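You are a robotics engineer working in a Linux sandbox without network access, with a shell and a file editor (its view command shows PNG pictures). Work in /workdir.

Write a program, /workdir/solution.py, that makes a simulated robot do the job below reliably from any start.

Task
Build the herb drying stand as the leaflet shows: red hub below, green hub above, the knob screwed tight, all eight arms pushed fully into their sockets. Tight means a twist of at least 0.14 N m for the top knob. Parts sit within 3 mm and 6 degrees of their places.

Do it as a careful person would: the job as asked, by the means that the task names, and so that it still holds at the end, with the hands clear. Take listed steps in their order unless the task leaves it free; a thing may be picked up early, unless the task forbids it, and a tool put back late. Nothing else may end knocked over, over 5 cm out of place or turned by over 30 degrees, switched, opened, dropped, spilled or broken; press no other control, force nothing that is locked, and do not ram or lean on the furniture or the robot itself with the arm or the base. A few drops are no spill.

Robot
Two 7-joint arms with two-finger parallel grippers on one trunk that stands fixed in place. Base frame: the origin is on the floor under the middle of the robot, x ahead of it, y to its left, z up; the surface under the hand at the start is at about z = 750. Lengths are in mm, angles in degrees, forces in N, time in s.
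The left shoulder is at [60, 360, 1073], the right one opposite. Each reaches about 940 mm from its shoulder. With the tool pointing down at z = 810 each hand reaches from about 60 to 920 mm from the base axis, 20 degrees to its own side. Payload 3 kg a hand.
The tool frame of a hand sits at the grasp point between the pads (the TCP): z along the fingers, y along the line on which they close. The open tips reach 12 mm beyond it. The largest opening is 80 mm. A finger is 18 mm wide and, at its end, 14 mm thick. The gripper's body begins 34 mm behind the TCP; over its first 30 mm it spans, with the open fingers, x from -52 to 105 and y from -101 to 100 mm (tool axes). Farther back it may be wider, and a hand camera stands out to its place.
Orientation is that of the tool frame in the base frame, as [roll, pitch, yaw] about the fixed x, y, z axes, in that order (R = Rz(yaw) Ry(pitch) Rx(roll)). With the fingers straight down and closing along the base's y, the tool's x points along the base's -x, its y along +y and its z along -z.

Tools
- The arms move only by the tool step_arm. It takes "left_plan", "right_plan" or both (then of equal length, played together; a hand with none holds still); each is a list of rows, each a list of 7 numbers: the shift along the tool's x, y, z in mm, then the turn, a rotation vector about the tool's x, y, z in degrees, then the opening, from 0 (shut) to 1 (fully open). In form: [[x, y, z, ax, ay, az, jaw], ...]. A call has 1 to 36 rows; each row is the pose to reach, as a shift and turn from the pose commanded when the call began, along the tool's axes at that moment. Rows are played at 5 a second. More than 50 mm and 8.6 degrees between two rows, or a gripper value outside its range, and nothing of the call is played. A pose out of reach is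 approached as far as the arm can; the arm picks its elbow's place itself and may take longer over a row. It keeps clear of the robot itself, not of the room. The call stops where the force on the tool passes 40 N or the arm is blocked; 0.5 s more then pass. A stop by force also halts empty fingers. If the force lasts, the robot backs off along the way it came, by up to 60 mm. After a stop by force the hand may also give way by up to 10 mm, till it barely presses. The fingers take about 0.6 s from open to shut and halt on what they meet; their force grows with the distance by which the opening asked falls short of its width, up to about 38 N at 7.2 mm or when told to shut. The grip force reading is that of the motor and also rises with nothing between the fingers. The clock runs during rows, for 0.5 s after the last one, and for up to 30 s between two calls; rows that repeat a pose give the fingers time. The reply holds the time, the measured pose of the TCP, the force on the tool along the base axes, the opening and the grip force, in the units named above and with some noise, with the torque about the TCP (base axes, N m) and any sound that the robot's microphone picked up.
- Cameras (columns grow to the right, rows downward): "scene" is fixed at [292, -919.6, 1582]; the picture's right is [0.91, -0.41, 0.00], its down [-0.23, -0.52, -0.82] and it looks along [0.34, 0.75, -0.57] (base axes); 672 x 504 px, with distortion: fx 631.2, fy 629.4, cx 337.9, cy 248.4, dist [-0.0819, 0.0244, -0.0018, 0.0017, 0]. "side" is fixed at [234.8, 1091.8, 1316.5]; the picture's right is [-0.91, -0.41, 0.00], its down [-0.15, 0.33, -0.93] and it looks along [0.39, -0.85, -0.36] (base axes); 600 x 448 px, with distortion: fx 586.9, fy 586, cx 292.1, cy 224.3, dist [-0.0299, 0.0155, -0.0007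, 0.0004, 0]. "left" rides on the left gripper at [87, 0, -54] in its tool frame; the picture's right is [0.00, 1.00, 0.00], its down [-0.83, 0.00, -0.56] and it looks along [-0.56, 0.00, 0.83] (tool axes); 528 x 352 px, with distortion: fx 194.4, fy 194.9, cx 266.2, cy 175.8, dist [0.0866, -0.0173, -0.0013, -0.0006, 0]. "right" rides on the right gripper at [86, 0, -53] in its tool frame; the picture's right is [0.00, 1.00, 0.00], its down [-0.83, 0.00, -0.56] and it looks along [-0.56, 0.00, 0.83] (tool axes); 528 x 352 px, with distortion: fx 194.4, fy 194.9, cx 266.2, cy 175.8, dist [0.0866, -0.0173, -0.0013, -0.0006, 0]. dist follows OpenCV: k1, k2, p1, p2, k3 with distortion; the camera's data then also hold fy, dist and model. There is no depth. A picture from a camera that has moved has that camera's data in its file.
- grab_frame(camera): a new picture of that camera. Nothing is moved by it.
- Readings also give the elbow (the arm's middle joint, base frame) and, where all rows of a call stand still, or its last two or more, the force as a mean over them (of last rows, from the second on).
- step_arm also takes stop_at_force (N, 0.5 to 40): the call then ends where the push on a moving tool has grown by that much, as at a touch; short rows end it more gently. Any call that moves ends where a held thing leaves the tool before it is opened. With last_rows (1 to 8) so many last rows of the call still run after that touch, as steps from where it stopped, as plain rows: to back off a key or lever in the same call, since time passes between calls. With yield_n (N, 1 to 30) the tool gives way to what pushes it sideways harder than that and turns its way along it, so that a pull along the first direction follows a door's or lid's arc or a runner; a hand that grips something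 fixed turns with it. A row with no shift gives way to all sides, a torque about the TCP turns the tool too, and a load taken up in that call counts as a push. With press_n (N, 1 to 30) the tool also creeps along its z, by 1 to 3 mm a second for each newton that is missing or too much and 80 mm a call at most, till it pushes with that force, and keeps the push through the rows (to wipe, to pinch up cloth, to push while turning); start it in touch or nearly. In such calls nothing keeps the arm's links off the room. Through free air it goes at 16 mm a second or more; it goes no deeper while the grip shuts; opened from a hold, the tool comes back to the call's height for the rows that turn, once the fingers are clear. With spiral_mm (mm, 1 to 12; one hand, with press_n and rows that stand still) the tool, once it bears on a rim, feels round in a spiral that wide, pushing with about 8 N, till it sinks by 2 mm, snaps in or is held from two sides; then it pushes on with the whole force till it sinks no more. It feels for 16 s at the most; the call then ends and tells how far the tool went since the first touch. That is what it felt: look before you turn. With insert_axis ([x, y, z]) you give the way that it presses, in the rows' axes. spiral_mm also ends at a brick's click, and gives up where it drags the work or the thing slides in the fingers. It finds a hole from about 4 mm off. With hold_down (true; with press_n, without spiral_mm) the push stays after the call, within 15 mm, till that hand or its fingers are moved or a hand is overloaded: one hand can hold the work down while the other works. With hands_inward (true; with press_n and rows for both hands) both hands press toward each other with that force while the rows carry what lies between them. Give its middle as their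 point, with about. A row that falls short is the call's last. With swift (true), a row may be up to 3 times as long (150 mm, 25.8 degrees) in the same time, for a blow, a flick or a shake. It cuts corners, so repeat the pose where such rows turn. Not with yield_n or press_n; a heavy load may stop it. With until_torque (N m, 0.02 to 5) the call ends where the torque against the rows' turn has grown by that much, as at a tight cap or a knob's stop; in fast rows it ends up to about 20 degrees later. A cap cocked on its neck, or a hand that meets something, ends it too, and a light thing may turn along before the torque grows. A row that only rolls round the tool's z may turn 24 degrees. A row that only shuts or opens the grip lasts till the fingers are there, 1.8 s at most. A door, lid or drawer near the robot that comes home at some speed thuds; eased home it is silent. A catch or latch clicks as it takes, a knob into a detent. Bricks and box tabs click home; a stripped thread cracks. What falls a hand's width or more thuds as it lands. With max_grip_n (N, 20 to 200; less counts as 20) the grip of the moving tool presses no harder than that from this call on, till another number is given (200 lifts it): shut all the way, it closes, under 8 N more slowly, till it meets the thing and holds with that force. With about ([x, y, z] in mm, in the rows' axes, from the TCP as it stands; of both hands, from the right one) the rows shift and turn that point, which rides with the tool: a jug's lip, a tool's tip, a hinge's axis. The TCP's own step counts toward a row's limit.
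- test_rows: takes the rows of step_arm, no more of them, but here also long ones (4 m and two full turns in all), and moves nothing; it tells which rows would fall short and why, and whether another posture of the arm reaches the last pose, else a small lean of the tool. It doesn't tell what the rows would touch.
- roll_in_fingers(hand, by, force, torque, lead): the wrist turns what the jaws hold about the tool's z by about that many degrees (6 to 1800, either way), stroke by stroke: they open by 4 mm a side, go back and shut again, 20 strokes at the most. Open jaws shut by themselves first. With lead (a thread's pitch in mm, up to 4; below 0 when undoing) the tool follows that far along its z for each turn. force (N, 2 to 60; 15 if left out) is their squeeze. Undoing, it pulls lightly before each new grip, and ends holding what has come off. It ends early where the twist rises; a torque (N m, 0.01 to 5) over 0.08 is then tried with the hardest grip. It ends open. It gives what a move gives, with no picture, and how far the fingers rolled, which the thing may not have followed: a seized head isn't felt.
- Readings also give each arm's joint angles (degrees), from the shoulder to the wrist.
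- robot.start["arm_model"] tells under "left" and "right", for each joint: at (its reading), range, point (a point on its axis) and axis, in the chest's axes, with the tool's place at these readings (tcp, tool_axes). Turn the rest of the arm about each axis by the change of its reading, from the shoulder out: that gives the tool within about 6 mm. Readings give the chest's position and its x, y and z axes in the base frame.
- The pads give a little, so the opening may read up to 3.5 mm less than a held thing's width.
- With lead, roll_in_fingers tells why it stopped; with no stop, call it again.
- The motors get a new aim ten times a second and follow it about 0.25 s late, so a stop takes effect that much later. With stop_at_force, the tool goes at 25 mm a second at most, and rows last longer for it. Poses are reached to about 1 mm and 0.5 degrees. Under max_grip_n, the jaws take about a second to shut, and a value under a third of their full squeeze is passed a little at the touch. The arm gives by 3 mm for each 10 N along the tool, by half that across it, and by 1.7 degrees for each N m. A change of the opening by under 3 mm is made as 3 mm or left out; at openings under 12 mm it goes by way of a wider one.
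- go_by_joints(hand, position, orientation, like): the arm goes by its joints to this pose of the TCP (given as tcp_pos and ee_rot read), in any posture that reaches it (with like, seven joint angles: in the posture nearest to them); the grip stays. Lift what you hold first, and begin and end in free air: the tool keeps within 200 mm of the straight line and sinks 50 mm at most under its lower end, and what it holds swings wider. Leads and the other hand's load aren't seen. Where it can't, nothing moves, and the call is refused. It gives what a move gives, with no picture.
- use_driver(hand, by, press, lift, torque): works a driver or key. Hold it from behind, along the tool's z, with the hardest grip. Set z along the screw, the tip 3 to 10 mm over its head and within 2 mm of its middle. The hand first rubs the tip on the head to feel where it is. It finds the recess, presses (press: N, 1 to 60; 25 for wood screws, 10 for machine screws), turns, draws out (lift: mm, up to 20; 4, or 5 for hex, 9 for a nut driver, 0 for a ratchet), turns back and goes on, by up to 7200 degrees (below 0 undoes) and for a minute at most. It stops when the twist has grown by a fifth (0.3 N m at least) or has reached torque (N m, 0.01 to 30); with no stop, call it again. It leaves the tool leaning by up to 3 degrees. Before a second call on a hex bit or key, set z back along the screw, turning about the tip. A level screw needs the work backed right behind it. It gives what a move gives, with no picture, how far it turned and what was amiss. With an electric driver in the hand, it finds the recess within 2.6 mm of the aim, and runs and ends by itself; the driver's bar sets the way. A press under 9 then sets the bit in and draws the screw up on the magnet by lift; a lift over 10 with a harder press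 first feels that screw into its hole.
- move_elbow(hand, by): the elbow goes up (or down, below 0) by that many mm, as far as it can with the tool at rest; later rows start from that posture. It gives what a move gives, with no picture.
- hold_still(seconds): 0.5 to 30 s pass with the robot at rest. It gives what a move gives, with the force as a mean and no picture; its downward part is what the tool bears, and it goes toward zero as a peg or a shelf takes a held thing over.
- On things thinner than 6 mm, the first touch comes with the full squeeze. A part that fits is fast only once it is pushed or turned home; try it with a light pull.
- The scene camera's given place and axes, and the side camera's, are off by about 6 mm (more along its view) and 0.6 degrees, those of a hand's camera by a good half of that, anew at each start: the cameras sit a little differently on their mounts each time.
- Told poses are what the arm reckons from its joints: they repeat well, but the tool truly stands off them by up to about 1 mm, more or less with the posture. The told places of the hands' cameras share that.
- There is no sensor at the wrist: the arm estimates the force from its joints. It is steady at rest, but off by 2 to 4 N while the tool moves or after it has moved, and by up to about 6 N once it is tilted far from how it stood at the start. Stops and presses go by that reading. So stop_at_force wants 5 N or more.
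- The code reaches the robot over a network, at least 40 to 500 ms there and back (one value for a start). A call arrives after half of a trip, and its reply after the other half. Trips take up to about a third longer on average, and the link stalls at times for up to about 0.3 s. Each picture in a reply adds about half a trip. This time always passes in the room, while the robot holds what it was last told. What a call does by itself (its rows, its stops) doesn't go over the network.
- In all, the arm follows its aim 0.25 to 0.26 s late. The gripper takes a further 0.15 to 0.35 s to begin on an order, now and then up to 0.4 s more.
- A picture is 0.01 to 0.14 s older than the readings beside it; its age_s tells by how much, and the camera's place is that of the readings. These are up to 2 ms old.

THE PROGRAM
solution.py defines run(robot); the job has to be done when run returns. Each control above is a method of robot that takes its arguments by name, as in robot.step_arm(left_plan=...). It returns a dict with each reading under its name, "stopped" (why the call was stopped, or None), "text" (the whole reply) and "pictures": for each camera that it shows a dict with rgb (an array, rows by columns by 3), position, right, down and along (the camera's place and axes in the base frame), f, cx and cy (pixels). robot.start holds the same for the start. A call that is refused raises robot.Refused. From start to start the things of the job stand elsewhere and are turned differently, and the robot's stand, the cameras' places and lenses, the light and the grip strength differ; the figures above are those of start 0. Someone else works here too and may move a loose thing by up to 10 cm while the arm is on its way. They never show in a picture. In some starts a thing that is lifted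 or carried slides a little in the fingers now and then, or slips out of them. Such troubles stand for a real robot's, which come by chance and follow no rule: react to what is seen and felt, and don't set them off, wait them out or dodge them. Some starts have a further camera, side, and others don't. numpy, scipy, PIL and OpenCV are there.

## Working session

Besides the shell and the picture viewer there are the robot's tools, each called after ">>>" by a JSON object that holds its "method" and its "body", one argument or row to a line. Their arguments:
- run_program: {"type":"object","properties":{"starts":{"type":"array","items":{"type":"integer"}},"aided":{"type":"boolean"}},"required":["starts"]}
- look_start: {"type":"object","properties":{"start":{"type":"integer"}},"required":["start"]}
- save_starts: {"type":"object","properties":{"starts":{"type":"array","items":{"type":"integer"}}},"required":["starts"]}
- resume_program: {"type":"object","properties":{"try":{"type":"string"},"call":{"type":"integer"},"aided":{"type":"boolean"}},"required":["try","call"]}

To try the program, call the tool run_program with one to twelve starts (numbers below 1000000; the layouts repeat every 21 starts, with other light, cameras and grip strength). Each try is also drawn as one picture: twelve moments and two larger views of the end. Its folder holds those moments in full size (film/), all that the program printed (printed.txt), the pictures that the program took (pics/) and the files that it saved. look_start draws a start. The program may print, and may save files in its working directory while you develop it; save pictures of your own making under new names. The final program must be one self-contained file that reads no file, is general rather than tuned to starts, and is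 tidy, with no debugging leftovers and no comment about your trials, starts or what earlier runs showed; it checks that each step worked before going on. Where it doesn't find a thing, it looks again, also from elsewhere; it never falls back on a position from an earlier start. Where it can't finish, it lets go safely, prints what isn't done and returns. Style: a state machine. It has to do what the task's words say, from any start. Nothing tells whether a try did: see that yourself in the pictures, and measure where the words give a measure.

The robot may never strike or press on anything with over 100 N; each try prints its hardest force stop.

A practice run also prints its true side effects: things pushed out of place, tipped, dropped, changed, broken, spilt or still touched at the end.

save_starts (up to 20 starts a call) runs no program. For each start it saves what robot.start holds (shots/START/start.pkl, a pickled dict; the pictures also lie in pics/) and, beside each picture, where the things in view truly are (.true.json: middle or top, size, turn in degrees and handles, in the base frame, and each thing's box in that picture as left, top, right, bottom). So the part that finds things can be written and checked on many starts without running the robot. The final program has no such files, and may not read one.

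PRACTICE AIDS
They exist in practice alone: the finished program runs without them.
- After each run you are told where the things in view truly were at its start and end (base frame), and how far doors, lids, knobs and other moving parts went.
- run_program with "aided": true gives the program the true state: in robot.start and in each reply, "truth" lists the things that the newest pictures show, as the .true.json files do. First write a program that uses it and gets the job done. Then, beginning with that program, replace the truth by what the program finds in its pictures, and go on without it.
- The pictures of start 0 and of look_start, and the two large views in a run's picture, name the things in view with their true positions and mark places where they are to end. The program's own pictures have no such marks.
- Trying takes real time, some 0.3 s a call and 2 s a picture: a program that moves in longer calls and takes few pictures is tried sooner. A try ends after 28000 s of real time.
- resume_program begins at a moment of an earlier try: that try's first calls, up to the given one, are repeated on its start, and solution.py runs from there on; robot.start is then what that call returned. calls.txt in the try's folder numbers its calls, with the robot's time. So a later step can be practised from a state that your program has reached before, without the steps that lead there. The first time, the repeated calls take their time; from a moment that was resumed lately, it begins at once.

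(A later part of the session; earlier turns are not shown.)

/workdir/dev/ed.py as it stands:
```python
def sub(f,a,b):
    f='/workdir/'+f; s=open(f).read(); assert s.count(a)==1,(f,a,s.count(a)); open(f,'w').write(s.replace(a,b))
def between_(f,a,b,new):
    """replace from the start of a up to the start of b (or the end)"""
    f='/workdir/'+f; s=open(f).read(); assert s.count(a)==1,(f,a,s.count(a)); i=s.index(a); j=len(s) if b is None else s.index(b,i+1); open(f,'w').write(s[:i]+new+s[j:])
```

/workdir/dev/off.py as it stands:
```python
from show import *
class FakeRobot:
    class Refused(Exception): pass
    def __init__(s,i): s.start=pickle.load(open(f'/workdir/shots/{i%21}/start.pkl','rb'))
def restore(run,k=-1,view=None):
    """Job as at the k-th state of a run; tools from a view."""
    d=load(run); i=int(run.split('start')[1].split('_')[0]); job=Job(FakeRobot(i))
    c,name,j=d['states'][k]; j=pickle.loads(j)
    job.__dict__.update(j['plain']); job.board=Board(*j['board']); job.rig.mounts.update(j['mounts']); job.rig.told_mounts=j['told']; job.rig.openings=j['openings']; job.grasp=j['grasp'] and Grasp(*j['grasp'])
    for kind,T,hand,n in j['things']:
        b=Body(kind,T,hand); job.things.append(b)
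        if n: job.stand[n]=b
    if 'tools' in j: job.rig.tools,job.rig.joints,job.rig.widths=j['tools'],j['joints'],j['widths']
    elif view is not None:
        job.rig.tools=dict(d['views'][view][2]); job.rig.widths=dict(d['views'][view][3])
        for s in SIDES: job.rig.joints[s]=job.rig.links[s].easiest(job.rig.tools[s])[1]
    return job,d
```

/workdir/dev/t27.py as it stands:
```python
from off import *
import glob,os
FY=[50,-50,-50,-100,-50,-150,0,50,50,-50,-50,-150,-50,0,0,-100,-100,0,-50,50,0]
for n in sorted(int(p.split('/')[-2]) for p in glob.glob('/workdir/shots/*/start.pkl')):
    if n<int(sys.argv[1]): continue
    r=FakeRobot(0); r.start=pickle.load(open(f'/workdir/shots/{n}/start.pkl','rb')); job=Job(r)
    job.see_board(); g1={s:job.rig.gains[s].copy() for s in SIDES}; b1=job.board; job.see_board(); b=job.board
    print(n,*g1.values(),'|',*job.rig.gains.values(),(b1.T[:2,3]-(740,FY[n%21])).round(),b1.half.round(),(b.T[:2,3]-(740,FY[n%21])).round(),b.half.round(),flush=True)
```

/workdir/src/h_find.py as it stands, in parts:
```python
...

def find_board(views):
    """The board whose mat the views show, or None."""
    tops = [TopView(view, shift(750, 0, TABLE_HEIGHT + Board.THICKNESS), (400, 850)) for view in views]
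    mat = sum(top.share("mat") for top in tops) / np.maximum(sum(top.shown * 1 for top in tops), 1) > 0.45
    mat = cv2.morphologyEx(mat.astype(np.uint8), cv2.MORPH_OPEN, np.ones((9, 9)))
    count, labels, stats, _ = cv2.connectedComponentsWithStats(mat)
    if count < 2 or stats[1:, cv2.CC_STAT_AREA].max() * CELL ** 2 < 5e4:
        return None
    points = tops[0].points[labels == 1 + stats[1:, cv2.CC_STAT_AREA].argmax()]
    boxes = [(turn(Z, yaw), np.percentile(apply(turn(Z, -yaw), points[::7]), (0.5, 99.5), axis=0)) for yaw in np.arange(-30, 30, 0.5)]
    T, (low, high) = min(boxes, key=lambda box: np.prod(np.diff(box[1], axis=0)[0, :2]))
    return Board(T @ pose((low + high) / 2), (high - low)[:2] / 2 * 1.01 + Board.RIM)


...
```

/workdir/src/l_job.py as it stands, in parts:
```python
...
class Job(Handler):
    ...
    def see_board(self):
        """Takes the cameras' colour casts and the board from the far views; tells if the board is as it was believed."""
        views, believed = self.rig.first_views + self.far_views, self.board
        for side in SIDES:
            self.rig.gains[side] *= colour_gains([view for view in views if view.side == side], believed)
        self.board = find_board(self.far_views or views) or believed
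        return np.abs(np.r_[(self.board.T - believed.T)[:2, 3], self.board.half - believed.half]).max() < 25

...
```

>>> {"method": "save_starts", "body": {
  "starts": [119,120,121,122,123,124,125,126,127,128,129,130,131,132,133,134,135,136,137,138]
}}

```text
shots/119: start.pkl, pics/000_scene.true.json, pics/000_right.true.json, pics/000_left.true.json, pics/000_side.true.json
shots/120: start.pkl, pics/000_scene.true.json, pics/000_right.true.json, pics/000_left.true.json, pics/000_side.true.json
shots/121: start.pkl, pics/000_scene.true.json, pics/000_right.true.json, pics/000_left.true.json, pics/000_side.true.json
shots/122: start.pkl, pics/000_scene.true.json, pics/000_right.true.json, pics/000_left.true.json, pics/000_side.true.json
shots/123: start.pkl, pics/000_scene.true.json, pics/000_right.true.json, pics/000_left.true.json, pics/000_side.true.json
shots/124: start.pkl, pics/000_scene.true.json, pics/000_right.true.json, pics/000_left.true.json, pics/000_side.true.json
shots/125: start.pkl, pics/000_scene.true.json, pics/000_right.true.json, pics/000_left.true.json, pics/000_side.true.json
shots/126: start.pkl, pics/000_scene.true.json, pics/000_right.true.json, pics/000_left.true.json, pics/000_side.true.json
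shots/127: start.pkl, pics/000_scene.true.json, pics/000_right.true.json, pics/000_left.true.json, pics/000_side.true.json
shots/128: start.pkl, pics/000_scene.true.json, pics/000_right.true.json, pics/000_left.true.json, pics/000_side.true.json
shots/129: start.pkl, pics/000_scene.true.json, pics/000_right.true.json, pics/000_left.true.json, pics/000_side.true.json
shots/130: start.pkl, pics/000_scene.true.json, pics/000_right.true.json, pics/000_left.true.json, pics/000_side.true.json
shots/131: start.pkl, pics/000_scene.true.json, pics/000_right.true.json, pics/000_left.true.json, pics/000_side.true.json
shots/132: start.pkl, pics/000_scene.true.json, pics/000_right.true.json, pics/000_left.true.json, pics/000_side.true.json
shots/133: start.pkl, pics/000_scene.true.json, pics/000_right.true.json, pics/000_left.true.json, pics/000_side.true.json
shots/134: start.pkl, pics/000_scene.true.json, pics/000_right.true.json, pics/000_left.true.json, pics/000_side.true.json
shots/135: start.pkl, pics/000_scene.true.json, pics/000_right.true.json, pics/000_left.true.json, pics/000_side.true.json
shots/136: start.pkl, pics/000_scene.true.json, pics/000_right.true.json, pics/000_left.true.json, pics/000_side.true.json
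shots/137: start.pkl, pics/000_scene.true.json, pics/000_right.true.json, pics/000_left.true.json, pics/000_side.true.json
shots/138: start.pkl, pics/000_scene.true.json, pics/000_right.true.json, pics/000_left.true.json, pics/000_side.true.json
```

```bash
cd /workdir/dev && OMP_NUM_THREADS=1 python3 t27.py 0
```

```text
0 [1.   1.01 0.99] [0.99 1.01 1.  ] | [1.   1.01 0.99] [0.99 1.01 1.  ] [3. 2.] [148. 418.] [3. 1.] [148. 419.]
1 [0.95 1.01 1.04] [0.98 0.99 1.03] | [0.95 1.01 1.04] [0.98 0.99 1.03] [-9. -2.] [148. 421.] [-8. -3.] [147. 421.]
2 [0.96 1.   1.04] [1.03 0.98 0.99] | [0.96 1.   1.04] [1.03 0.98 0.99] [-8. -0.] [150. 423.] [-8. -1.] [150. 423.]
3 [0.99 1.   1.  ] [0.96 1.01 1.02] | [0.99 1.   1.  ] [0.97 1.01 1.02] [-2. -4.] [148. 419.] [-2. -3.] [148. 418.]
4 [0.99 1.01 1.  ] [1.02 1.01 0.97] | [0.99 1.01 1.01] [1.02 1.01 0.97] [1. 1.] [149. 426.] [1. 0.] [149. 425.]
5 [0.99 1.   1.02] [1.02 1.   0.98] | [0.99 1.   1.02] [1.02 1.   0.98] [ 0. -6.] [149. 418.] [ 0. -6.] [149. 418.]
6 [1.01 0.99 1.  ] [0.99 0.98 1.03] | [1.01 0.99 1.  ] [0.99 0.98 1.03] [-6.  1.] [150. 421.] [-6.  1.] [149. 421.]
7 [0.99 0.98 1.03] [0.99 0.99 1.02] | [0.99 0.98 1.03] [0.99 0.99 1.02] [-4. -1.] [147. 417.] [-4. -1.] [147. 417.]
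8 [0.98 1.   1.02] [1.   1.   0.99] | [0.98 1.   1.02] [1.   1.   0.99] [ 2. -4.] [151. 424.] [ 2. -4.] [151. 424.]
9 [1.   0.98 1.02] [1.02 0.98 1.  ] | [1.   0.98 1.02] [1.02 0.98 1.  ] [-2.  1.] [152. 420.] [-2.  1.] [152. 420.]
10 [1.01 1.   0.99] [1.01 1.   0.99] | [1.01 1.   0.99] [1.01 1.   0.99] [ 0. -7.] [152. 416.] [ 0. -7.] [152. 417.]
11 [0.97 1.01 1.02] [0.98 1.02 1.01] | [0.97 1.01 1.02] [0.98 1.02 1.  ] [-2.  1.] [151. 423.] [-2.  1.] [151. 423.]
12 [1.04 0.99 0.96] [1.03 1.   0.97] | [1.05 0.99 0.96] [1.03 1.   0.97] [0. 3.] [151. 425.] [0. 3.] [151. 424.]
13 [1.02 0.99 0.99] [1.06 0.99 0.95] | [1.02 0.99 0.99] [1.06 0.99 0.95] [-3. -6.] [148. 417.] [-3. -5.] [148. 418.]
14 [0.99 0.98 1.03] [0.96 0.99 1.05] | [0.99 0.98 1.03] [0.96 0.99 1.05] [-9. -1.] [147. 416.] [-9. -1.] [147. 416.]
15 [1.01 1.   0.99] [0.98 1.02 1.  ] | [1.01 1.   0.99] [0.99 1.02 1.  ] [-2.  2.] [148. 419.] [-2.  2.] [148. 419.]
16 [1.01 0.98 1.  ] [1.02 0.98 1.  ] | [1.01 0.98 1.  ] [1.02 0.99 1.  ] [-5. -2.] [150. 420.] [-5. -1.] [150. 421.]
17 [1.08 1.01 0.91] [1.06 1.01 0.93] | [1.08 1.01 0.91] [1.06 1.01 0.92] [-7. -2.] [148. 424.] [-7. -2.] [148. 424.]
18 [1.01 1.   0.99] [0.99 1.01 1.  ] | [1.01 1.   0.99] [0.99 1.01 1.  ] [-3.  1.] [148. 421.] [-3.  2.] [148. 422.]
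19 [1.03 1.   0.97] [1.06 0.99 0.95] | [1.03 1.   0.97] [1.06 0.99 0.95] [-1. -2.] [152. 423.] [-2. -1.] [151. 423.]
20 [1.04 0.99 0.97] [1.04 1.   0.96] | [1.04 0.99 0.97] [1.04 1.   0.96] [-6.  4.] [149. 420.] [-6.  4.] [149. 420.]
21 [1.07 0.99 0.95] [1.01 1.02 0.98] | [1.07 0.99 0.95] [1.01 1.02 0.98] [ 3. -2.] [150. 420.] [ 3. -1.] [150. 421.]
22 [1.01 0.99 0.99] [1.01 1.   1.  ] | [1.02 0.99 0.99] [1.01 1.   1.  ] [-4. -6.] [149. 422.] [-4. -4.] [149. 422.]
23 [0.99 0.99 1.03] [1.   0.99 1.01] | [0.98 0.99 1.03] [1.   0.99 1.01] [-3. -3.] [148. 421.] [-3. -3.] [148. 423.]
26 [0.91 1.01 1.08] [0.99 1.   1.01] | [0.91 1.01 1.08] [0.99 1.   1.01] [0. 2.] [150. 419.] [0. 4.] [149. 420.]
100 [1.01 1.   0.98] [1.13 0.98 0.9 ] | [1.01 1.   0.98] [1.13 0.98 0.89] [-1.  0.] [148. 422.] [-1.  1.] [148. 423.]
101 [1. 1. 1.] [0.99 1.01 1.  ] | [1. 1. 1.] [0.99 1.01 1.  ] [ 1. -4.] [149. 416.] [ 1. -4.] [149. 416.]
102 [1.05 0.98 0.97] [1.04 0.98 0.98] | [1.05 0.98 0.97] [1.04 0.98 0.98] [-5.  2.] [148. 420.] [-5.  2.] [148. 420.]
103 [0.99 1.   1.01] [0.99 1.   1.01] | [0.99 1.   1.01] [0.99 1.   1.01] [ 1. -7.] [150. 420.] [ 1. -7.] [150. 420.]
104 [0.96 1.   1.03] [0.98 1.   1.02] | [0.96 1.   1.04] [0.98 1.   1.02] [-3. -5.] [148. 421.] [-3. -5.] [148. 421.]
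105 [1.05 0.98 0.98] [1.   0.98 1.02] | [1.05 0.98 0.98] [1.   0.98 1.02] [ -1. -10.] [152. 422.] [ -1. -10.] [152. 422.]
106 [0.99 1.   1.02] [1. 1. 1.] | [0.99 1.   1.02] [1. 1. 1.] [-9. -2.] [144. 420.] [-9. -2.] [144. 420.]
107 [1.   1.02 0.98] [0.97 1.01 1.02] | [1.   1.02 0.98] [0.96 1.01 1.02] [-0. 10.] [151. 407.] [-0.  8.] [151. 409.]
108 [1.   0.99 1.01] [1.04 0.99 0.97] | [1.   0.99 1.01] [1.04 0.99 0.97] [-3. -0.] [150. 420.] [-3.  0.] [150. 420.]
109 [1.05 1.   0.95] [1.03 1.   0.97] | [1.05 1.   0.95] [1.03 1.   0.97] [-4. -3.] [149. 417.] [-4. -3.] [149. 417.]
110 [1.05 0.99 0.96] [1.02 0.97 1.01] | [1.05 0.99 0.96] [1.02 0.97 1.  ] [-9.  2.] [148. 423.] [-9.  3.] [148. 422.]
111 [0.98 1.01 1.01] [1.   1.01 0.99] | [0.98 1.01 1.01] [1.   1.01 0.99] [-8.  1.] [147. 419.] [-8.  1.] [147. 419.]
112 [0.99 1.   1.02] [0.94 1.01 1.05] | [0.99 1.   1.02] [0.94 1.01 1.06] [-3.  0.] [148. 418.] [-3.  0.] [148. 418.]
113 [1.02 0.98 1.  ] [1. 1. 1.] | [1.02 0.98 1.  ] [1. 1. 1.] [-7. -1.] [146. 419.] [-7. -1.] [146. 419.]
114 [0.96 1.01 1.03] [0.98 1.01 1.01] | [0.96 1.01 1.03] [0.97 1.01 1.01] [-6.  1.] [147. 421.] [-6.  0.] [147. 420.]
115 [1.01 1.   0.99] [0.99 1.01 1.  ] | [1.01 1.   0.99] [0.99 1.01 1.  ] [-7. -2.] [146. 416.] [-7. -1.] [146. 417.]
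116 [1.   0.98 1.02] [1.   0.99 1.01] | [1.   0.98 1.02] [1.   0.99 1.01] [-5. -5.] [149. 423.] [-5. -5.] [149. 423.]
117 [1. 1. 1.] [0.97 1.   1.02] | [1. 1. 1.] [0.97 1.   1.03] [-1.  1.] [148. 417.] [-1.  1.] [148. 417.]
118 [0.98 1.   1.02] [1.01 0.99 1.  ] | [0.98 1.   1.02] [1.01 0.99 1.  ] [-6. -1.] [150. 420.] [-6. -0.] [150. 419.]
119 [1.   0.99 1.  ] [0.95 1.   1.05] | [1.   0.99 1.  ] [0.95 1.   1.05] [-3. -6.] [149. 419.] [-3. -6.] [149. 420.]
120 [0.97 1.01 1.02] [1.   1.   0.99] | [0.97 1.01 1.02] [1.   1.01 0.99] [-2. -3.] [149. 419.] [-2. -2.] [149. 420.]
121 [0.97 0.98 1.05] [1.   0.99 1.01] | [0.97 0.98 1.05] [1.   0.99 1.01] [-5.  2.] [146. 426.] [-5.  2.] [146. 426.]
122 [1.02 0.98 1.  ] [1.06 0.98 0.96] | [1.02 0.98 1.  ] [1.06 0.98 0.96] [-2. -3.] [153. 422.] [-1. -2.] [153. 422.]
123 [0.99 0.98 1.02] [0.97 0.99 1.04] | [0.99 0.98 1.02] [0.97 0.99 1.04] [-4.  0.] [149. 422.] [-4.  0.] [149. 422.]
124 [1.1  0.99 0.91] [1.09 0.99 0.92] | [1.1  0.99 0.91] [1.09 0.99 0.92] [-3. -0.] [150. 419.] [-4.  0.] [149. 419.]
125 [1.01 0.99 0.99] [1.03 1.   0.98] | [1.02 0.99 0.99] [1.03 1.   0.98] [-2. -7.] [151. 423.] [-2. -6.] [151. 422.]
126 [0.98 0.99 1.02] [1.   0.99 1.01] | [0.98 0.99 1.03] [1.   0.99 1.01] [-3. -4.] [150. 422.] [-3. -4.] [150. 422.]
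127 [1.05 1.   0.95] [1.03 1.   0.97] | [1.05 1.   0.95] [1.03 1.   0.97] [-5. -2.] [148. 420.] [-5. -2.] [148. 420.]
128 [1.06 0.99 0.95] [1.06 0.99 0.95] | [1.06 0.99 0.95] [1.06 0.99 0.95] [-3. -1.] [148. 419.] [-3. -2.] [148. 420.]
129 [1.   0.99 1.02] [0.97 0.99 1.03] | [0.99 0.99 1.02] [0.97 0.99 1.03] [ 0. -3.] [150. 421.] [ 0. -3.] [150. 421.]
130 [1.07 1.01 0.92] [1.07 1.01 0.92] | [1.07 1.01 0.92] [1.07 1.01 0.92] [-7. -3.] [147. 422.] [-7. -3.] [147. 422.]
131 [1.01 1.   0.99] [1.02 0.99 0.99] | [1.01 1.   0.99] [1.02 1.   0.99] [ 0. -6.] [149. 422.] [ 0. -6.] [149. 422.]
132 [0.97 1.   1.03] [0.96 1.01 1.04] | [0.97 1.   1.03] [0.96 1.01 1.04] [1. 0.] [156. 426.] [1. 1.] [156. 426.]
133 [0.99 1.   1.01] [1.02 0.99 0.98] | [0.99 1.   1.01] [1.02 0.99 0.98] [-9. -5.] [147. 421.] [-9. -5.] [147. 421.]
134 [0.98 1.   1.02] [0.96 1.01 1.03] | [0.98 1.   1.02] [0.96 1.01 1.03] [-1. -4.] [151. 418.] [-1. -5.] [151. 418.]
135 [1.06 1.01 0.93] [1.03 1.01 0.97] | [1.06 1.01 0.93] [1.03 1.01 0.97] [-3. -3.] [149. 425.] [-3. -2.] [149. 425.]
136 [1.01 0.98 1.02] [1.01 0.99 1.  ] | [1.01 0.98 1.02] [1.01 0.99 1.  ] [-1.  1.] [148. 425.] [-1.  1.] [148. 425.]
137 [1.01 0.98 1.  ] [1.04 0.99 0.97] | [1.02 0.98 1.  ] [1.05 0.99 0.96] [-2. -3.] [148. 421.] [-2. -3.] [147. 421.]
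138 [0.97 1.01 1.02] [1.02 1.   0.98] | [0.97 1.01 1.02] [1.02 1.   0.98] [-4. -5.] [149. 422.] [-4. -4.] [149. 422.]
```

```bash
cd /workdir && python3 - <<'EOF'
import sys; sys.path.insert(0,'/workdir/dev')
from ed import *
sub('src/l_job.py','find_board(self.far_views or views)','find_board(views)')
EOF
awk '/knob: tight/{g=1} /red arm 1: in/{g=0} g' runs/032_start35/log.txt | grep -v "vantage\|stock" | cut -c1-190 | head -120
```

```text
[1411| 790.7|c261|v92] PRINT knob: tight
[1411| 790.7|c261|v92] == fetch red arm 1
[1418| 790.7|c261|v92]   plan arm [ 769.61 -246.79  772.82] right c0.9 w11.1 lean80 z71 tilt10/59 gc0.0
[1428| 805.4|c266|v93]   measure arm [93] 0.98 [103] [-1.73  0.14  0.06 -0.   -0.16  0.24]
[1430| 805.4|c266|v93]   located arm [ 769.76 -244.94  773.06] [ 0. -1.  0.]
[1434| 805.4|c266|v93]   plan arm [ 769.76 -244.94  773.06] right c0.9 w11.1 lean80 z71 tilt10/59 gc0.0
[1440| 817.2|c270|v94]   measure arm [93, 94] 0.98 [106 118] [ 0.23 -0.14 -0.24  0.05 -0.15 -0.  ]
[1442| 823.0|c273|v94]   took 10.7 35.8
[1444| 823.0|c274|v94]   STOP step_arm stopped in row 4 (right hand): the held thing left the tool; the commanded pose is now the measured one [array([-0.1, -0.8, -0.4]), array([ 1.4, -0.5, 
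[1444| 826.0|c274|v94] PRINT fetch: the right hand was held up lifting the arm: stopped in row 4 (right hand): the held thing left the tool; the commanded pose is now the measured one
[1444| 826.0|c274|v94] == recover red arm 1
[1457| 839.4|c281|v95]   measure foot [95] 0.90 [686] [ 1.38 -1.41 -0.16 -0.38 -0.12 -0.26]
[1458| 839.4|c281|v95]   measure post [95] 0.92 [521] [-0.31 -1.12 -0.18 -0.51  0.13  0.01]
[1458| 839.4|c281|v95]   measure foot [95] 1.00 [143] [-0.03 -0.06 -0.09 -0.09 -0.46 -0.01]
[1471| 847.1|c283|v96]   measure foot [95, 96] 0.91 [688 762] [0.09 0.2  0.23 0.16 0.17 0.34]
[1473| 847.1|c283|v96]   measure post [95, 96] 0.91 [543 598] [-0.46  0.1   0.03  0.06  0.19 -0.11]
[1473| 847.1|c283|v96]   measure foot [95, 96] 1.00 [143 163] [ 0.08 -0.04 -0.05 -0.42 -0.52 -0.01]
[1489| 857.4|c286|v97]   measure foot [95, 96, 97] 0.93 [686 760 762] [-0.71  0.48  0.09  0.09  0.1   0.08]
[1492| 857.4|c286|v97]   measure post [95, 96, 97] 0.91 [542 598 595] [ 0.09  0.04 -0.08  0.01 -0.01 -0.07]
[1492| 857.4|c286|v97]   measure foot [95, 96, 97] 0.99 [142 163 166] [ 0.01 -0.07  0.09 -0.06 -0.49  0.01]
[1493| 857.4|c286|v97]   in joint knob 0.88 1.0
[1497| 857.4|c286|v97]   in joint red arm 1 0.12 1.1
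[1538| 887.8|c297|v99] == fetch red arm 1
[1563| 887.8|c297|v99]   plan arm [ 771.41 -215.    773.  ] right c1.1 w11.1 lean80 z71 tilt10/59 gc0.0
[1589| 903.5|c300|v100]   measure arm [100] 0.88 [112] [-3.66 -0.86  0.24  0.    0.61  2.3 ]
[1595| 903.5|c300|v100]   located arm [ 770.16 -210.83  773.05] [ 0.04 -1.   -0.01]
[1630| 903.5|c300|v100]   plan arm [ 770.16 -210.83  773.05] right c0.8 w11.1 lean80 z71 tilt9/59 gc0.0
[1639| 919.5|c304|v101]   measure arm [100, 101] 0.97 [103 107] [ 0.31 -0.69 -1.14 -1.95  5.37 -0.  ]
[1642| 925.4|c307|v101] PRINT fetch: the fingers shut to 22 mm on the arm
[1642| 925.4|c307|v101] == recover red arm 1
[1673| 942.1|c314|v102]   measure foot [102] 0.94 [681] [ 0.03 -0.57 -0.12 -0.07 -0.1  -0.08]
[1674| 942.1|c314|v102]   measure post [102] 0.93 [546] [ 0.23 -0.28 -0.08 -0.17 -0.17 -0.04]
[1675| 942.1|c314|v102]   measure foot [102] 1.00 [130] [-0.07 -0.1  -0.11  0.05 -0.36 -0.01]
[1696| 950.2|c316|v103]   measure foot [102, 103] 0.93 [677 636] [0.56 0.45 0.21 0.08 0.04 0.22]
[1698| 950.2|c316|v103]   measure post [102, 103] 0.93 [547 520] [-0.15  0.1   0.03  0.06  0.07 -0.05]
[1699| 950.2|c316|v103]   measure foot [102, 103] 1.00 [130 117] [ 0.11 -0.08 -0.11  0.12 -0.57 -0.  ]
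[1724| 960.8|c320|v104]   measure foot [102, 103, 104] 0.92 [678 635 744] [ 0.06  0.21  0.08  0.09 -0.03  0.08]
[1728| 960.8|c320|v104]   measure post [102, 103, 104] 0.93 [548 521 576] [-0.17  0.24 -0.16  0.06  0.09 -0.  ]
[1729| 960.8|c320|v104]   measure foot [102, 103, 104] 0.96 [131 118 169] [ 0.14 -0.11 -0.12  0.41 -0.27  0.  ]
[1730| 960.8|c320|v104]   in joint knob 0.87 0.2
[1739| 960.8|c320|v104]   in joint red arm 1 0.18 0.0
[1739| 960.8|c320|v104] == fetch red arm 1
[1773| 960.8|c320|v104]   plan arm [ 769.51 -212.    773.35] right c0.9 w11.1 lean80 z71 tilt4/59 gc0.0
[1806| 979.6|c323|v105]   measure arm [105] 1.00 [107] [-0.01 -0.21 -0.9   0.04 -0.43 -0.09]
[1814| 979.6|c323|v105]   located arm [ 769.7  -212.08  772.26] [-0.    0.99  0.11]
[1853| 979.6|c323|v105]   plan arm [ 769.7  -212.08  772.26] right c2.0 w11.1 lean80 z46 tilt17/88 gc0.0
[1863|1000.0|c327|v106]   measure arm [105, 106] 1.00 [108  99] [-0.06 -0.27 -0.14 -0.05 -0.08 -0.  ]
[1868|1005.8|c330|v106] PRINT fetch: the fingers shut to 22 mm on the arm
[1868|1005.8|c330|v106] == recover red arm 1
[1890|1018.2|c336|v107]   measure foot [107] 0.94 [621] [ 0.1   1.4   0.08  0.15  0.23 -0.26]
[1891|1018.2|c336|v107]   measure post [107] 0.92 [494] [ 0.18 -0.38  0.11 -0.24 -0.08  0.02]
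[1892|1018.2|c336|v107]   measure foot [107] 1.00 [125] [-0.06  0.13  0.03  0.36 -0.16  0.  ]
[1916|1026.6|c339|v108]   measure foot [107, 108] 0.93 [620 675] [-0.01 -0.24 -0.06 -0.02  0.04 -0.03]
[1920|1026.6|c339|v108]   measure post [107, 108] 0.92 [495 540] [ 0.04 -0.08 -0.09 -0.03 -0.02 -0.  ]
[1921|1026.6|c339|v108]   measure foot [107, 108] 1.00 [125 135] [-0.   -0.04  0.04  0.32 -0.18  0.  ]
[1951|1040.0|c344|v109]   measure foot [107, 108, 109] 0.93 [620 675 750] [-0.33 -0.47 -0.03 -0.12  0.08 -0.04]
[1956|1040.0|c344|v109]   measure post [107, 108, 109] 0.93 [495 542 581] [-0.19 -0.05 -0.12 -0.01  0.08  0.  ]
[1957|1040.0|c344|v109]   measure foot [107, 108, 109] 0.99 [124 136 167] [-0.09  0.07 -0.06 -0.03 -0.62 -0.01]
[1958|1040.0|c344|v109]   in joint knob 0.85 0.9
[1970|1040.0|c344|v109]   in joint red arm 1 0.12 10.1
[1970|1040.0|c344|v109] == fetch red arm 1
[2001|1040.0|c344|v109]   plan arm [ 769.98 -211.93  772.21] right c0.7 w11.1 lean80 z71 tilt3/59 gc0.0
[2035|1061.8|c348|v110]   measure arm [110] 1.00 [107] [-1.59 -0.43  0.14 -0.02 -0.08 -0.05]
[2044|1061.8|c348|v110]   located arm [ 769.51 -210.12  772.39] [-0.   -0.99 -0.11]
[2089|1061.8|c348|v110]   plan arm [ 769.51 -210.12  772.39] right c2.6 w11.1 lean80 z71 tilt16/59 gc0.0
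[2097|1078.4|c352|v111]   measure arm [110, 111] 0.99 [107 105] [ 0.01 -0.35  0.45  0.12 -0.22  0.  ]
[2100|1084.2|c355|v111] PRINT fetch: the fingers shut to 22 mm on the arm
[2100|1084.2|c355|v111] == recover red arm 1
[2125|1096.8|c361|v112]   measure foot [112] 0.94 [716] [0.1  0.76 0.22 0.12 0.05 0.13]
[2127|1096.8|c361|v112]   measure post [112] 0.92 [565] [ 0.17 -0.27  0.21 -0.16 -0.07  0.01]
[2127|1096.8|c361|v112]   measure foot [112] 1.00 [152] [ 0.08 -0.01  0.07  0.39 -0.36  0.  ]
[2155|1105.5|c364|v113]   measure foot [112, 113] 0.93 [717 748] [-0.44 -0.23  0.06 -0.02 -0.07 -0.13]
[2160|1105.5|c364|v113]   measure post [112, 113] 0.92 [565 583] [ 0.08  0.27 -0.1   0.12 -0.03  0.05]
[2161|1105.5|c364|v113]   measure foot [112, 113] 1.00 [151 164] [ 0.08 -0.17  0.12  0.55 -0.4   0.  ]
[2200|1122.9|c369|v114]   measure foot [112, 113, 114] 0.93 [714 748 590] [ 0.13 -0.62  0.03 -0.04 -0.09  0.01]
[2204|1122.9|c369|v114]   measure post [112, 113, 114] 0.92 [564 584 460] [ 0.01  0.2  -0.07  0.11  0.   -0.04]
[2205|1122.9|c369|v114]   measure foot [112, 113, 114] 1.00 [151 163 131] [ 0.15 -0.14  0.21  0.58 -0.29  0.  ]
[2205|1122.9|c369|v114]   in joint knob 0.89 1.0
[2212|1122.9|c369|v114]   in joint red arm 1 0.12 0.0
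[2212|1122.9|c369|v114] == fetch red arm 1
[2242|1122.9|c369|v114]   plan arm [ 769.86 -210.57  772.34] right c0.7 w11.1 lean80 z71 tilt3/59 gc0.0
[2285|1145.7|c373|v115]   measure arm [115] 1.00 [106] [ 1.13 -0.77 -0.31 -0.   -0.06 -0.  ]
[2291|1145.7|c373|v115]   located arm [ 769.04 -211.97  772.09] [-0.   -0.99 -0.12]
[2337|1145.7|c373|v115]   plan arm [ 769.04 -211.97  772.09] right c2.8 w11.1 lean80 z58 tilt3/88 gc0.0
[2346|1162.2|c377|v116]   measure arm [115, 116] 0.99 [106 107] [ 0.23 -0.2   0.43  0.02 -0.3  -0.  ]
[2350|1167.9|c380|v116]   took 10.7 36.1
[2353|1170.8|c382|v117]   measure arm [117] 1.00 [67] [-0.26  0.65 -0.71 -0.15 -0.59 -0.03]
[2353|1170.8|c382|v117] == put_in red arm 1
[2371|1179.7|c387|v118]   measure arm [118] 0.98 [67] [-0.07  0.21  0.07 -0.03  0.29 -0.07]
[2372|1179.7|c387|v118]   fit [118] red [0.98] [43] [-0.17 -0.27  0.73 -0.16 -0.17  1.43] arm [0.97] [67] [ 0.07 -0.11  0.03  0.02 -0.03 -0.  ]
[2372|1179.7|c387|v118]   gauge doubt 1.723
[2375|1182.2|c389|v119]   fit [119] red [0.9] [60] [-0.01  0.48  0.45 -0.05  0.48 -0.28] arm [0.91] [65] [-0.18  0.01 -0.07  0.01 -1.14 -0.04]
[2375|1182.2|c389|v119]   gauge doubt 1.591
[2401|1191.9|c392|v120]   fit [119, 120] red [0.92, 0.99] [58 97] [-0.15  0.45  0.15  0.14 -0.06 -0.71] arm [0.9, 0.89] [67 96] [-0.11  0.13  0.81 -0.01  1.08 -0.04]
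[2401|1191.9|c392|v120]   gauge doubt 0.172
[2406|1194.3|c395|v122]   fit [121, 122] red [0.98, 0.87] [87 64] [-0.34  0.03 -0.02  0.15  0.    0.05] arm [0.88, 0.99] [97 57] [ 0.73 -0.04 -0.21 -0.01 -0.04  0.12]
[2406|1194.3|c395|v122]   gauge doubt 0.177
[2413|1197.8|c398|v124]   fit [123, 124] red [0.87, 0.9] [71 79] [-0.95  0.01  0.07 -0.46  0.32  0.45] arm [0.95, 0.94] [83 50] [ 1.    0.05  0.04 -0.02  0.02  0.02]
[2413|1197.8|c398|v124]   height 11.6 told 11.6 F [ 1.1 -1.   0.1]
[2420|1201.7|c401|v126]   fit [125, 126] red [0.87, 0.92] [ 75 102] [-0.88 -0.28 -0.   -0.11  0.14  0.54] arm [0.91, 0.95] [74 38] [ 0.97  0.09 -0.14 -0.03 -0.    0.06]
[2420|1201.7|c401|v126]   height -2.4 told -1.5 F [ 1.3 -0.3  0.2]
[2425|1206.5|c405|v128]   measure red [127, 128] 0.83 [ 97 126] [-0.85  0.27  0.25  0.05  0.53  0.2 ]
[2427|1206.5|c405|v128]   measure arm [127, 128] 0.86 [93 86] [ 0.26 -0.03 -1.91 -3.83  0.17 -0.  ]
```

```bash
cd /workdir && awk '/red arm 3: in/{g=1} /green arm 1: in/{g=0} g' runs/032_start37/log.txt | grep -v "stock\|measure foot\|measure post" | cut -c1-230 | head -120
```

```text
[1895| 967.3|c387|v140] PRINT red arm 3: in place
[1895| 967.3|c387|v140] == fetch red arm 4
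[1939| 967.3|c387|v140]   plan arm [722.83 145.66 772.83] left c3.5 w11.1 lean60 z49 tilt30/107 gc0.0
[1996| 967.3|c387|v140]   plan arm [676.43 145.48 772.76] left c2.8 w11.1 lean50 z90 tilt40/28 gc0.0
[2059| 967.3|c387|v140]   plan arm [629.77 145.1  772.6 ] left c2.9 w11.1 lean50 z90 tilt40/28 gc0.0
[2094|1003.2|c390|v140]   vantage left n6 far132 rise67 head62 lean3 22.9s
[2099|1011.8|c393|v141]   measure arm [141] 0.97 [106] [ 0.77  1.31  0.16 -0.   -0.03  0.28]
[2106|1011.8|c393|v141]   located arm [677.84 144.65 773.16] [ 0. -1.  0.]
[2167|1011.8|c393|v141]   plan arm [677.84 144.65 773.16] left c2.7 w11.1 lean50 z87 tilt40/36 gc0.0
[2184|1033.8|c397|v142]   measure arm [141, 142] 0.99 [109 116] [ 0.12 -0.21  0.29 -0.05 -0.08 -0.  ]
[2187|1039.5|c400|v142]   took 11.2 36.9
[2190|1042.2|c402|v143]   measure arm [143] 0.99 [79] [-0.36  0.19 -0.8  -0.08  0.94  0.04]
[2190|1042.2|c402|v143] == put_in red arm 4
[2200|1048.4|c406|v144]   measure arm [144] 0.95 [79] [ 0.2   0.01 -1.15  0.02  0.09 -0.03]
[2200|1048.4|c406|v144]   fit [144] red [0.99] [50] [-0.14 -0.38 -0.13  0.18 -0.16 -0.62] arm [0.95] [79] [ 0.16 -0.03 -0.91 -0.   -0.05  0.  ]
[2200|1048.4|c406|v144]   gauge doubt 1.876
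[2204|1050.6|c408|v145]   fit [145] red [0.98] [81] [ 0.26 -0.4   0.12 -0.42 -0.14  0.29] arm [0.99] [79] [ 0.36  0.06  0.25 -0.04 -0.83  0.05]
[2204|1050.6|c408|v145]   gauge doubt 1.477
[2225|1050.6|c408|v145]   vantage right n6 far256 rise-14 head-113 lean83 21.1s
[2234|1059.6|c411|v146]   fit [145, 146] red [0.99, 0.93] [ 80 130] [ 0.08 -0.22  0.22 -0.11 -0.03 -0.09] arm [0.99, 0.94] [79 87] [-0.14 -0.01  2.71  0.02 -0.45 -0.02]
[2234|1059.6|c411|v146]   gauge doubt 0.448
[2253|1059.6|c411|v146]   vantage right n6 far246 rise-13 head-114 lean81 19.0s
[2260|1065.9|c413|v147]   fit [145, 146, 147] red [0.98, 0.94, 0.93] [ 80 127 131] [ 0.23 -0.67 -0.07 -0.23 -0.    0.03] arm [0.99, 0.92, 0.96] [77 87 86] [-0.2  -0.08  0.3   0.03  0.23 -0.01]
[2260|1065.9|c413|v147]   gauge doubt 0.269
[2265|1067.8|c416|v149]   fit [146, 148, 149] red [0.92, 0.92, 0.98] [129 120  82] [ 0.24 -0.19  0.04 -0.12  0.12  0.14] arm [0.93, 0.94, 0.99] [87 86 77] [ 0.34  0.03  0.08 -0.01 -0.2   0.01]
[2265|1067.8|c416|v149]   gauge doubt 0.268
[2270|1070.7|c419|v151]   fit [150, 151] red [0.96, 0.88] [ 86 112] [-0.11 -0.66 -0.15  0.02 -0.12  0.7 ] arm [0.98, 0.86] [68 78] [-1.78  0.02 -1.41  0.01  0.08 -0.02]
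[2270|1070.7|c419|v151]   height 15.4 told 12.4 F [-2.4  0.5  1.4]
[2279|1075.2|c423|v153]   fit [152, 153] red [0.93, 0.98] [124  83] [-0.12 -0.5  -0.15 -0.2  -0.02  0.65] arm [0.98, 0.97] [86 77] [-0.1  -0.04 -0.07  0.01  0.08 -0.01]
[2279|1075.2|c423|v153]   gauge doubt 0.299
[2285|1078.0|c426|v155]   fit [154, 155] red [0.96, 0.9] [ 88 112] [ 0.06 -0.24  0.01  0.08  0.05  0.25] arm [0.98, 0.92] [69 78] [-1.49  0.08 -0.85 -0.02  0.04 -0.  ]
[2285|1078.0|c426|v155]   height 15.1 told 13.0 F [-0.5  1.4  3.4]
[2293|1082.6|c430|v157]   fit [156, 157] red [0.91, 0.98] [120  81] [ 0.02 -0.18  0.02 -0.1   0.12 -0.16] arm [0.93, 1.0] [88 77] [ 0.1   0.03  0.06 -0.01 -0.08  0.  ]
[2293|1082.6|c430|v157]   gauge doubt 0.303
[2299|1085.4|c433|v159]   fit [158, 159] red [0.93, 0.88] [ 88 113] [ 0.05 -0.03 -0.18  0.18 -0.09  0.41] arm [0.98, 0.89] [68 77] [-1.37  0.01 -1.1   0.    0.15 -0.01]
[2299|1085.4|c433|v159]   height 15.2 told 13.0 F [-1.4 -0.6  0.6]
[2301|1088.6|c434|v159] PRINT put_in: the red arm 4 does not go in
[2301|1088.6|c434|v159] == recover red arm 4
[2327|1094.0|c437|v159]   vantage right n6 far213 rise64 head-89 lean24 20.6s
[2360|1101.9|c440|v160]   vantage right n6 far193 rise53 head135 lean35 20.2s
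[2382|1109.4|c442|v161]   vantage right n6 far218 rise39 head-162 lean32 8.9s
[2409|1118.6|c445|v162]   in joint red arm 3 0.94 -1.2
[2416|1118.6|c445|v162]   in joint red arm 2 0.75 -0.1
[2426|1118.6|c445|v162]   in joint red arm 1 0.82 5.0
[2429|1118.6|c445|v162]   vantage right n6 far256 rise80 head-121 lean38 2.6s
[2466|1130.8|c448|v163]   vantage right n6 far296 rise88 head-108 lean20 20.6s
[2488|1139.3|c451|v164]   vantage right n6 far259 rise85 head7 lean30 5.8s
[2536|1147.2|c455|v165] == put_in red arm 1
[2580|1174.1|c463|v165] PRINT put_in: the red arm 1 could not be put in as it was held
[2580|1174.1|c463|v165] == recover red arm 1
[2603|1179.8|c466|v165]   vantage right n6 far195 rise62 head67 lean17 16.0s
[2628|1187.3|c469|v166]   vantage right n6 far238 rise57 head-139 lean2 16.0s
[2654|1196.2|c472|v167]   vantage right n6 far205 rise50 head-53 lean51 10.6s
[2682|1205.6|c475|v168]   in joint red arm 3 0.94 -1.3
[2694|1205.6|c475|v168]   in joint red arm 2 0.8 -0.8
[2700|1205.6|c475|v168]   in joint red arm 1 0.86 -0.8
[2700|1205.6|c475|v168] == fetch red arm 4
[2749|1205.6|c475|v168]   plan arm [724.38 143.31 772.72] left c3.5 w11.1 lean50 z90 tilt40/29 gc0.0
[2813|1205.6|c475|v168]   plan arm [633.38 -17.14 774.49] left c1.6 w11.1 lean50 z87 tilt40/37 gc0.0
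[2830|1205.6|c475|v168]   vantage right n6 far130 rise60 head155 lean0 16.5s
[2850|1240.4|c479|v169]   measure arm [169] 0.91 [117] [-3.8  -4.15 -0.36  0.    0.08  0.18]
[2858|1240.4|c479|v169]   located arm [633.32 -16.1  764.98] [-0.5  -0.87 -0.  ]
[2925|1240.4|c479|v169]   plan arm [633.32 -16.1  764.98] left c7.8 w11.1 lean90 z70 tilt0/75 gc0.0
[2940|1268.8|c486|v170]   measure arm [169, 170] 1.00 [118 111] [ 0.42  0.35 -0.66 -0.03  0.01 -0.  ]
[2943|1274.0|c489|v170]   took 10.5 36.8
[2946|1277.4|c491|v171]   measure arm [171] 0.97 [73] [-0.25  0.21 -0.71 -0.12 -0.23 -0.11]
[2946|1277.4|c491|v171] == put_in red arm 4
[2957|1282.5|c494|v172]   measure arm [172] 0.87 [73] [ 0.27 -0.11  0.07  0.06 -0.32  0.11]
[2958|1282.5|c494|v172]   fit [172] red [0.5] [11] [ 0.12 -0.03 -0.05 -0.03  0.18 -0.34] arm [0.86] [73] [ 0.06 -0.04 -0.06  0.02 -0.13  0.01]
[2958|1282.5|c494|v172]   gauge doubt 2.262
[2960|1284.5|c496|v173]   fit [173] red [0.29] [9] [-0.46 -0.34  0.45  1.01 -0.67  1.37] arm [0.83] [78] [-0.09 -0.03 -1.3   0.01 -2.74  0.41]
[2960|1284.5|c496|v173]   gauge doubt 2.011
[2982|1284.5|c496|v173]   vantage right n6 far218 rise58 head-111 lean8 21.8s
[2993|1293.0|c499|v174]   fit [173, 174] red [0.41, 0.91] [ 15 155] [ 0.62 -0.04 -0.57 -0.81  0.53 -1.08] arm [0.85, 0.98] [ 72 108] [-0.    0.02  2.3   0.01  2.93 -0.42]
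[2993|1293.0|c499|v174]   gauge doubt 0.369
[3011|1293.0|c499|v174]   vantage right n6 far174 rise-25 head-141 lean82 17.8s
[3029|1303.8|c502|v175]   fit [173, 174, 175] red [0.52, 0.91, 0.96] [ 18 155  70] [ 0.26  0.32 -0.27  0.17 -0.13  0.16] arm [0.81, 1.0, 0.99] [ 71 108  99] [ 0.2   0.07  0.09 -0.05  0.07  0.01]
[3029|1303.8|c502|v175]   gauge doubt 0.241
[3035|1306.2|c505|v177]   fit [174, 176, 177] red [0.92, 1.0, 0.56] [156  60  19] [ 0.28  0.22 -0.32  0.15 -0.1  -0.01] arm [1.0, 1.0, 0.84] [108 100  72] [ 0.08 -0.05  0.06  0.03  0.03  0.02]
[3035|1306.2|c505|v177]   gauge doubt 0.229
[3042|1309.0|c508|v179]   fit [178, 179] red [0.54, 0.98] [20 61] [-0.17 -0.24 -0.    0.66 -0.04  0.17] arm [0.94, 0.97] [70 91] [-0.32  0.02 -0.83 -0.01  0.47 -0.08]
[3042|1309.0|c508|v179]   height 14.0 told 12.7 F [ 0.4 -1.6 -2.8]
[3063|1312.3|c511|v181]   measure red [180, 181] 0.75 [26 60] [ 0.06 -0.38  0.07  0.31  0.06 -0.78]
[3064|1312.3|c511|v181]   fit [180, 181] red [0.54, 0.8] [27 58] [ 0.01 -0.55 -0.03  0.42  0.07 -0.79] arm [0.96, 0.95] [57 85] [-0.2   0.09 -0.52 -0.06  0.84 -0.22]
[3064|1312.3|c511|v181]   height -0.7 told -2.0 F [-1.8 -4.   1.5]
[3087|1319.1|c515|v183]   measure red [182, 183] 0.74 [131  81] [-0.58 -0.24  0.02  0.23  0.06  0.42]
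[3090|1319.1|c515|v183]   measure arm [182, 183] 0.83 [98 99] [ 0.    0.09  0.2  -2.48  2.88  0.  ]
[3090|1319.1|c515|v183] PRINT red arm 4: in place
[3090|1319.1|c515|v183] == fetch green arm 1
[3149|1319.1|c515|v183]   plan arm [724.38 143.31 772.72] left c7.6 w11.1 lean110 z84 tilt20/45 gc0.0
[3232|1319.1|c515|v183]   plan arm [632.07 143.24 772.75] left c7.6 w11.1 lean110 z84 tilt20/45 gc0.0
[3284|1319.1|c515|v183]   plan arm [ 677.72 -346.47  772.91] right c8.2 w11.1 lean110 z84 tilt20/45 gc0.0
[3329|1319.1|c515|v183]   plan arm [ 631.05 -346.6   772.81] right c7.3 w11.1 lean110 z84 tilt20/45 gc0.0
[3361|1352.8|c516|v183]   vantage left n6 far134 rise74 head176 lean24 21.6s
[3370|1363.8|c521|v184]   measure arm [184] 1.00 [105] [-1.97 -0.27 -0.08  0.    0.12 -0.03]
[3378|1363.8|c521|v184]   located arm [724.07 145.44 772.93] [ 0. -1. -0.]
[3429|1363.8|c521|v184]   plan arm [724.07 145.44 772.93] left c7.4 w11.1 lean110 z84 tilt20/45 gc0.0
[3440|1381.4|c525|v185]   measure arm [184, 185] 0.98 [105 111] [-0.2   0.04 -0.43 -0.04 -0.   -0.  ]
[3442|1386.3|c528|v185]   took 10.8 37.1
[3445|1389.0|c530|v186]   measure arm [186] 0.99 [55] [-0.22  0.2  -1.22  0.    1.68 -0.14]
[3445|1389.0|c530|v186] == put_in green arm 1
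[3457|1395.2|c534|v187]   measure arm [187] 0.90 [57] [-0.58  0.03  0.82 -0.01  1.09  0.04]
[3458|1395.2|c534|v187]   fit [187] green [0.0] [0] [0. 0. 0. 0. 0. 0.] arm [0.89] [56] [-0.17 -0.    0.29 -0.    0.26  0.02]
[3458|1395.2|c534|v187]   gauge doubt 3.925
[3461|1397.2|c536|v188]   fit [188] green [0.0] [0] [0. 0. 0. 0. 0. 0.] arm [0.9] [57] [ 0.22  0.01 -0.18  0.   -0.92 -0.02]
[3461|1397.2|c536|v188]   gauge doubt 3.771
[3475|1397.2|c536|v188]   vantage right n6 far182 rise41 head-64 lean58 14.3s
[3485|1406.2|c539|v189]   fit [188, 189] green [0.0, 0.98] [  0 191] [-0.55  0.79  0.07 -0.51  0.1  -2.09] arm [0.86, 0.88] [55 98] [ 0.7   0.08 -0.95  0.   -1.71 -0.07]
[3485|1406.2|c539|v189]   gauge doubt 0.749
[3503|1406.2|c539|v189]   vantage right n6 far236 rise2 head-75 lean79 18.1s
[3511|1412.6|c541|v190]   fit [188, 189, 190] green [0.0, 0.98, 0.87] [  0 191 164] [-0.26 -0.15  0.42  0.01 -0.18 -0.07] arm [0.87, 0.87, 0.97] [ 55  98 102] [ 0.   -0.18  0.12 -0.02  0.09  0.12]
[3511|1412.6|c541|v190]   gauge doubt 0.409
[3518|1415.0|c544|v192]   fit [189, 191, 192] green [0.98, 0.87, 0.0] [191 165   0] [ 0.11  0.04  0.07  0.    0.05 -0.01] arm [0.85, 0.9, 0.91] [ 98 102  55] [-0.09  0.04 -0.16 -0.   -0.06 -0.01]
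[3518|1415.0|c544|v192]   gauge doubt 0.367
[3523|1417.9|c547|v194]   fit [193, 194] green [0.0, 0.86] [  0 145] [ 0.36  0.09  0.06 -0.11 -0.14  0.12] arm [0.89, 0.97] [55 86] [-0.29  0.08  0.38 -0.01  0.16 -0.01]
[3523|1417.9|c547|v194]   height 12.9 told 12.7 F [-1.4 -2.6  1.5]
[3530|1421.3|c550|v196]   fit [195, 196] green [0.0, 0.88] [  0 147] [ 0.45  0.02  0.01 -0.1  -0.12 -0.22] arm [0.87, 0.97] [55 75] [-0.14  0.09  0.12 -0.02  0.08  0.02]
[3530|1421.3|c550|v196]   height -1.7 told -1.8 F [ 1.3 -2.4  2.9]
[3536|1425.0|c554|v198]   measure green [197, 198] 0.78 [ 98 165] [ 0.21 -0.32  0.23 -0.03 -0.19 -0.17]
[3539|1425.0|c554|v198]   measure arm [197, 198] 0.67 [103  94] [-0.2  -0.13 -0.92  1.81 -0.06 -0.  ]
```

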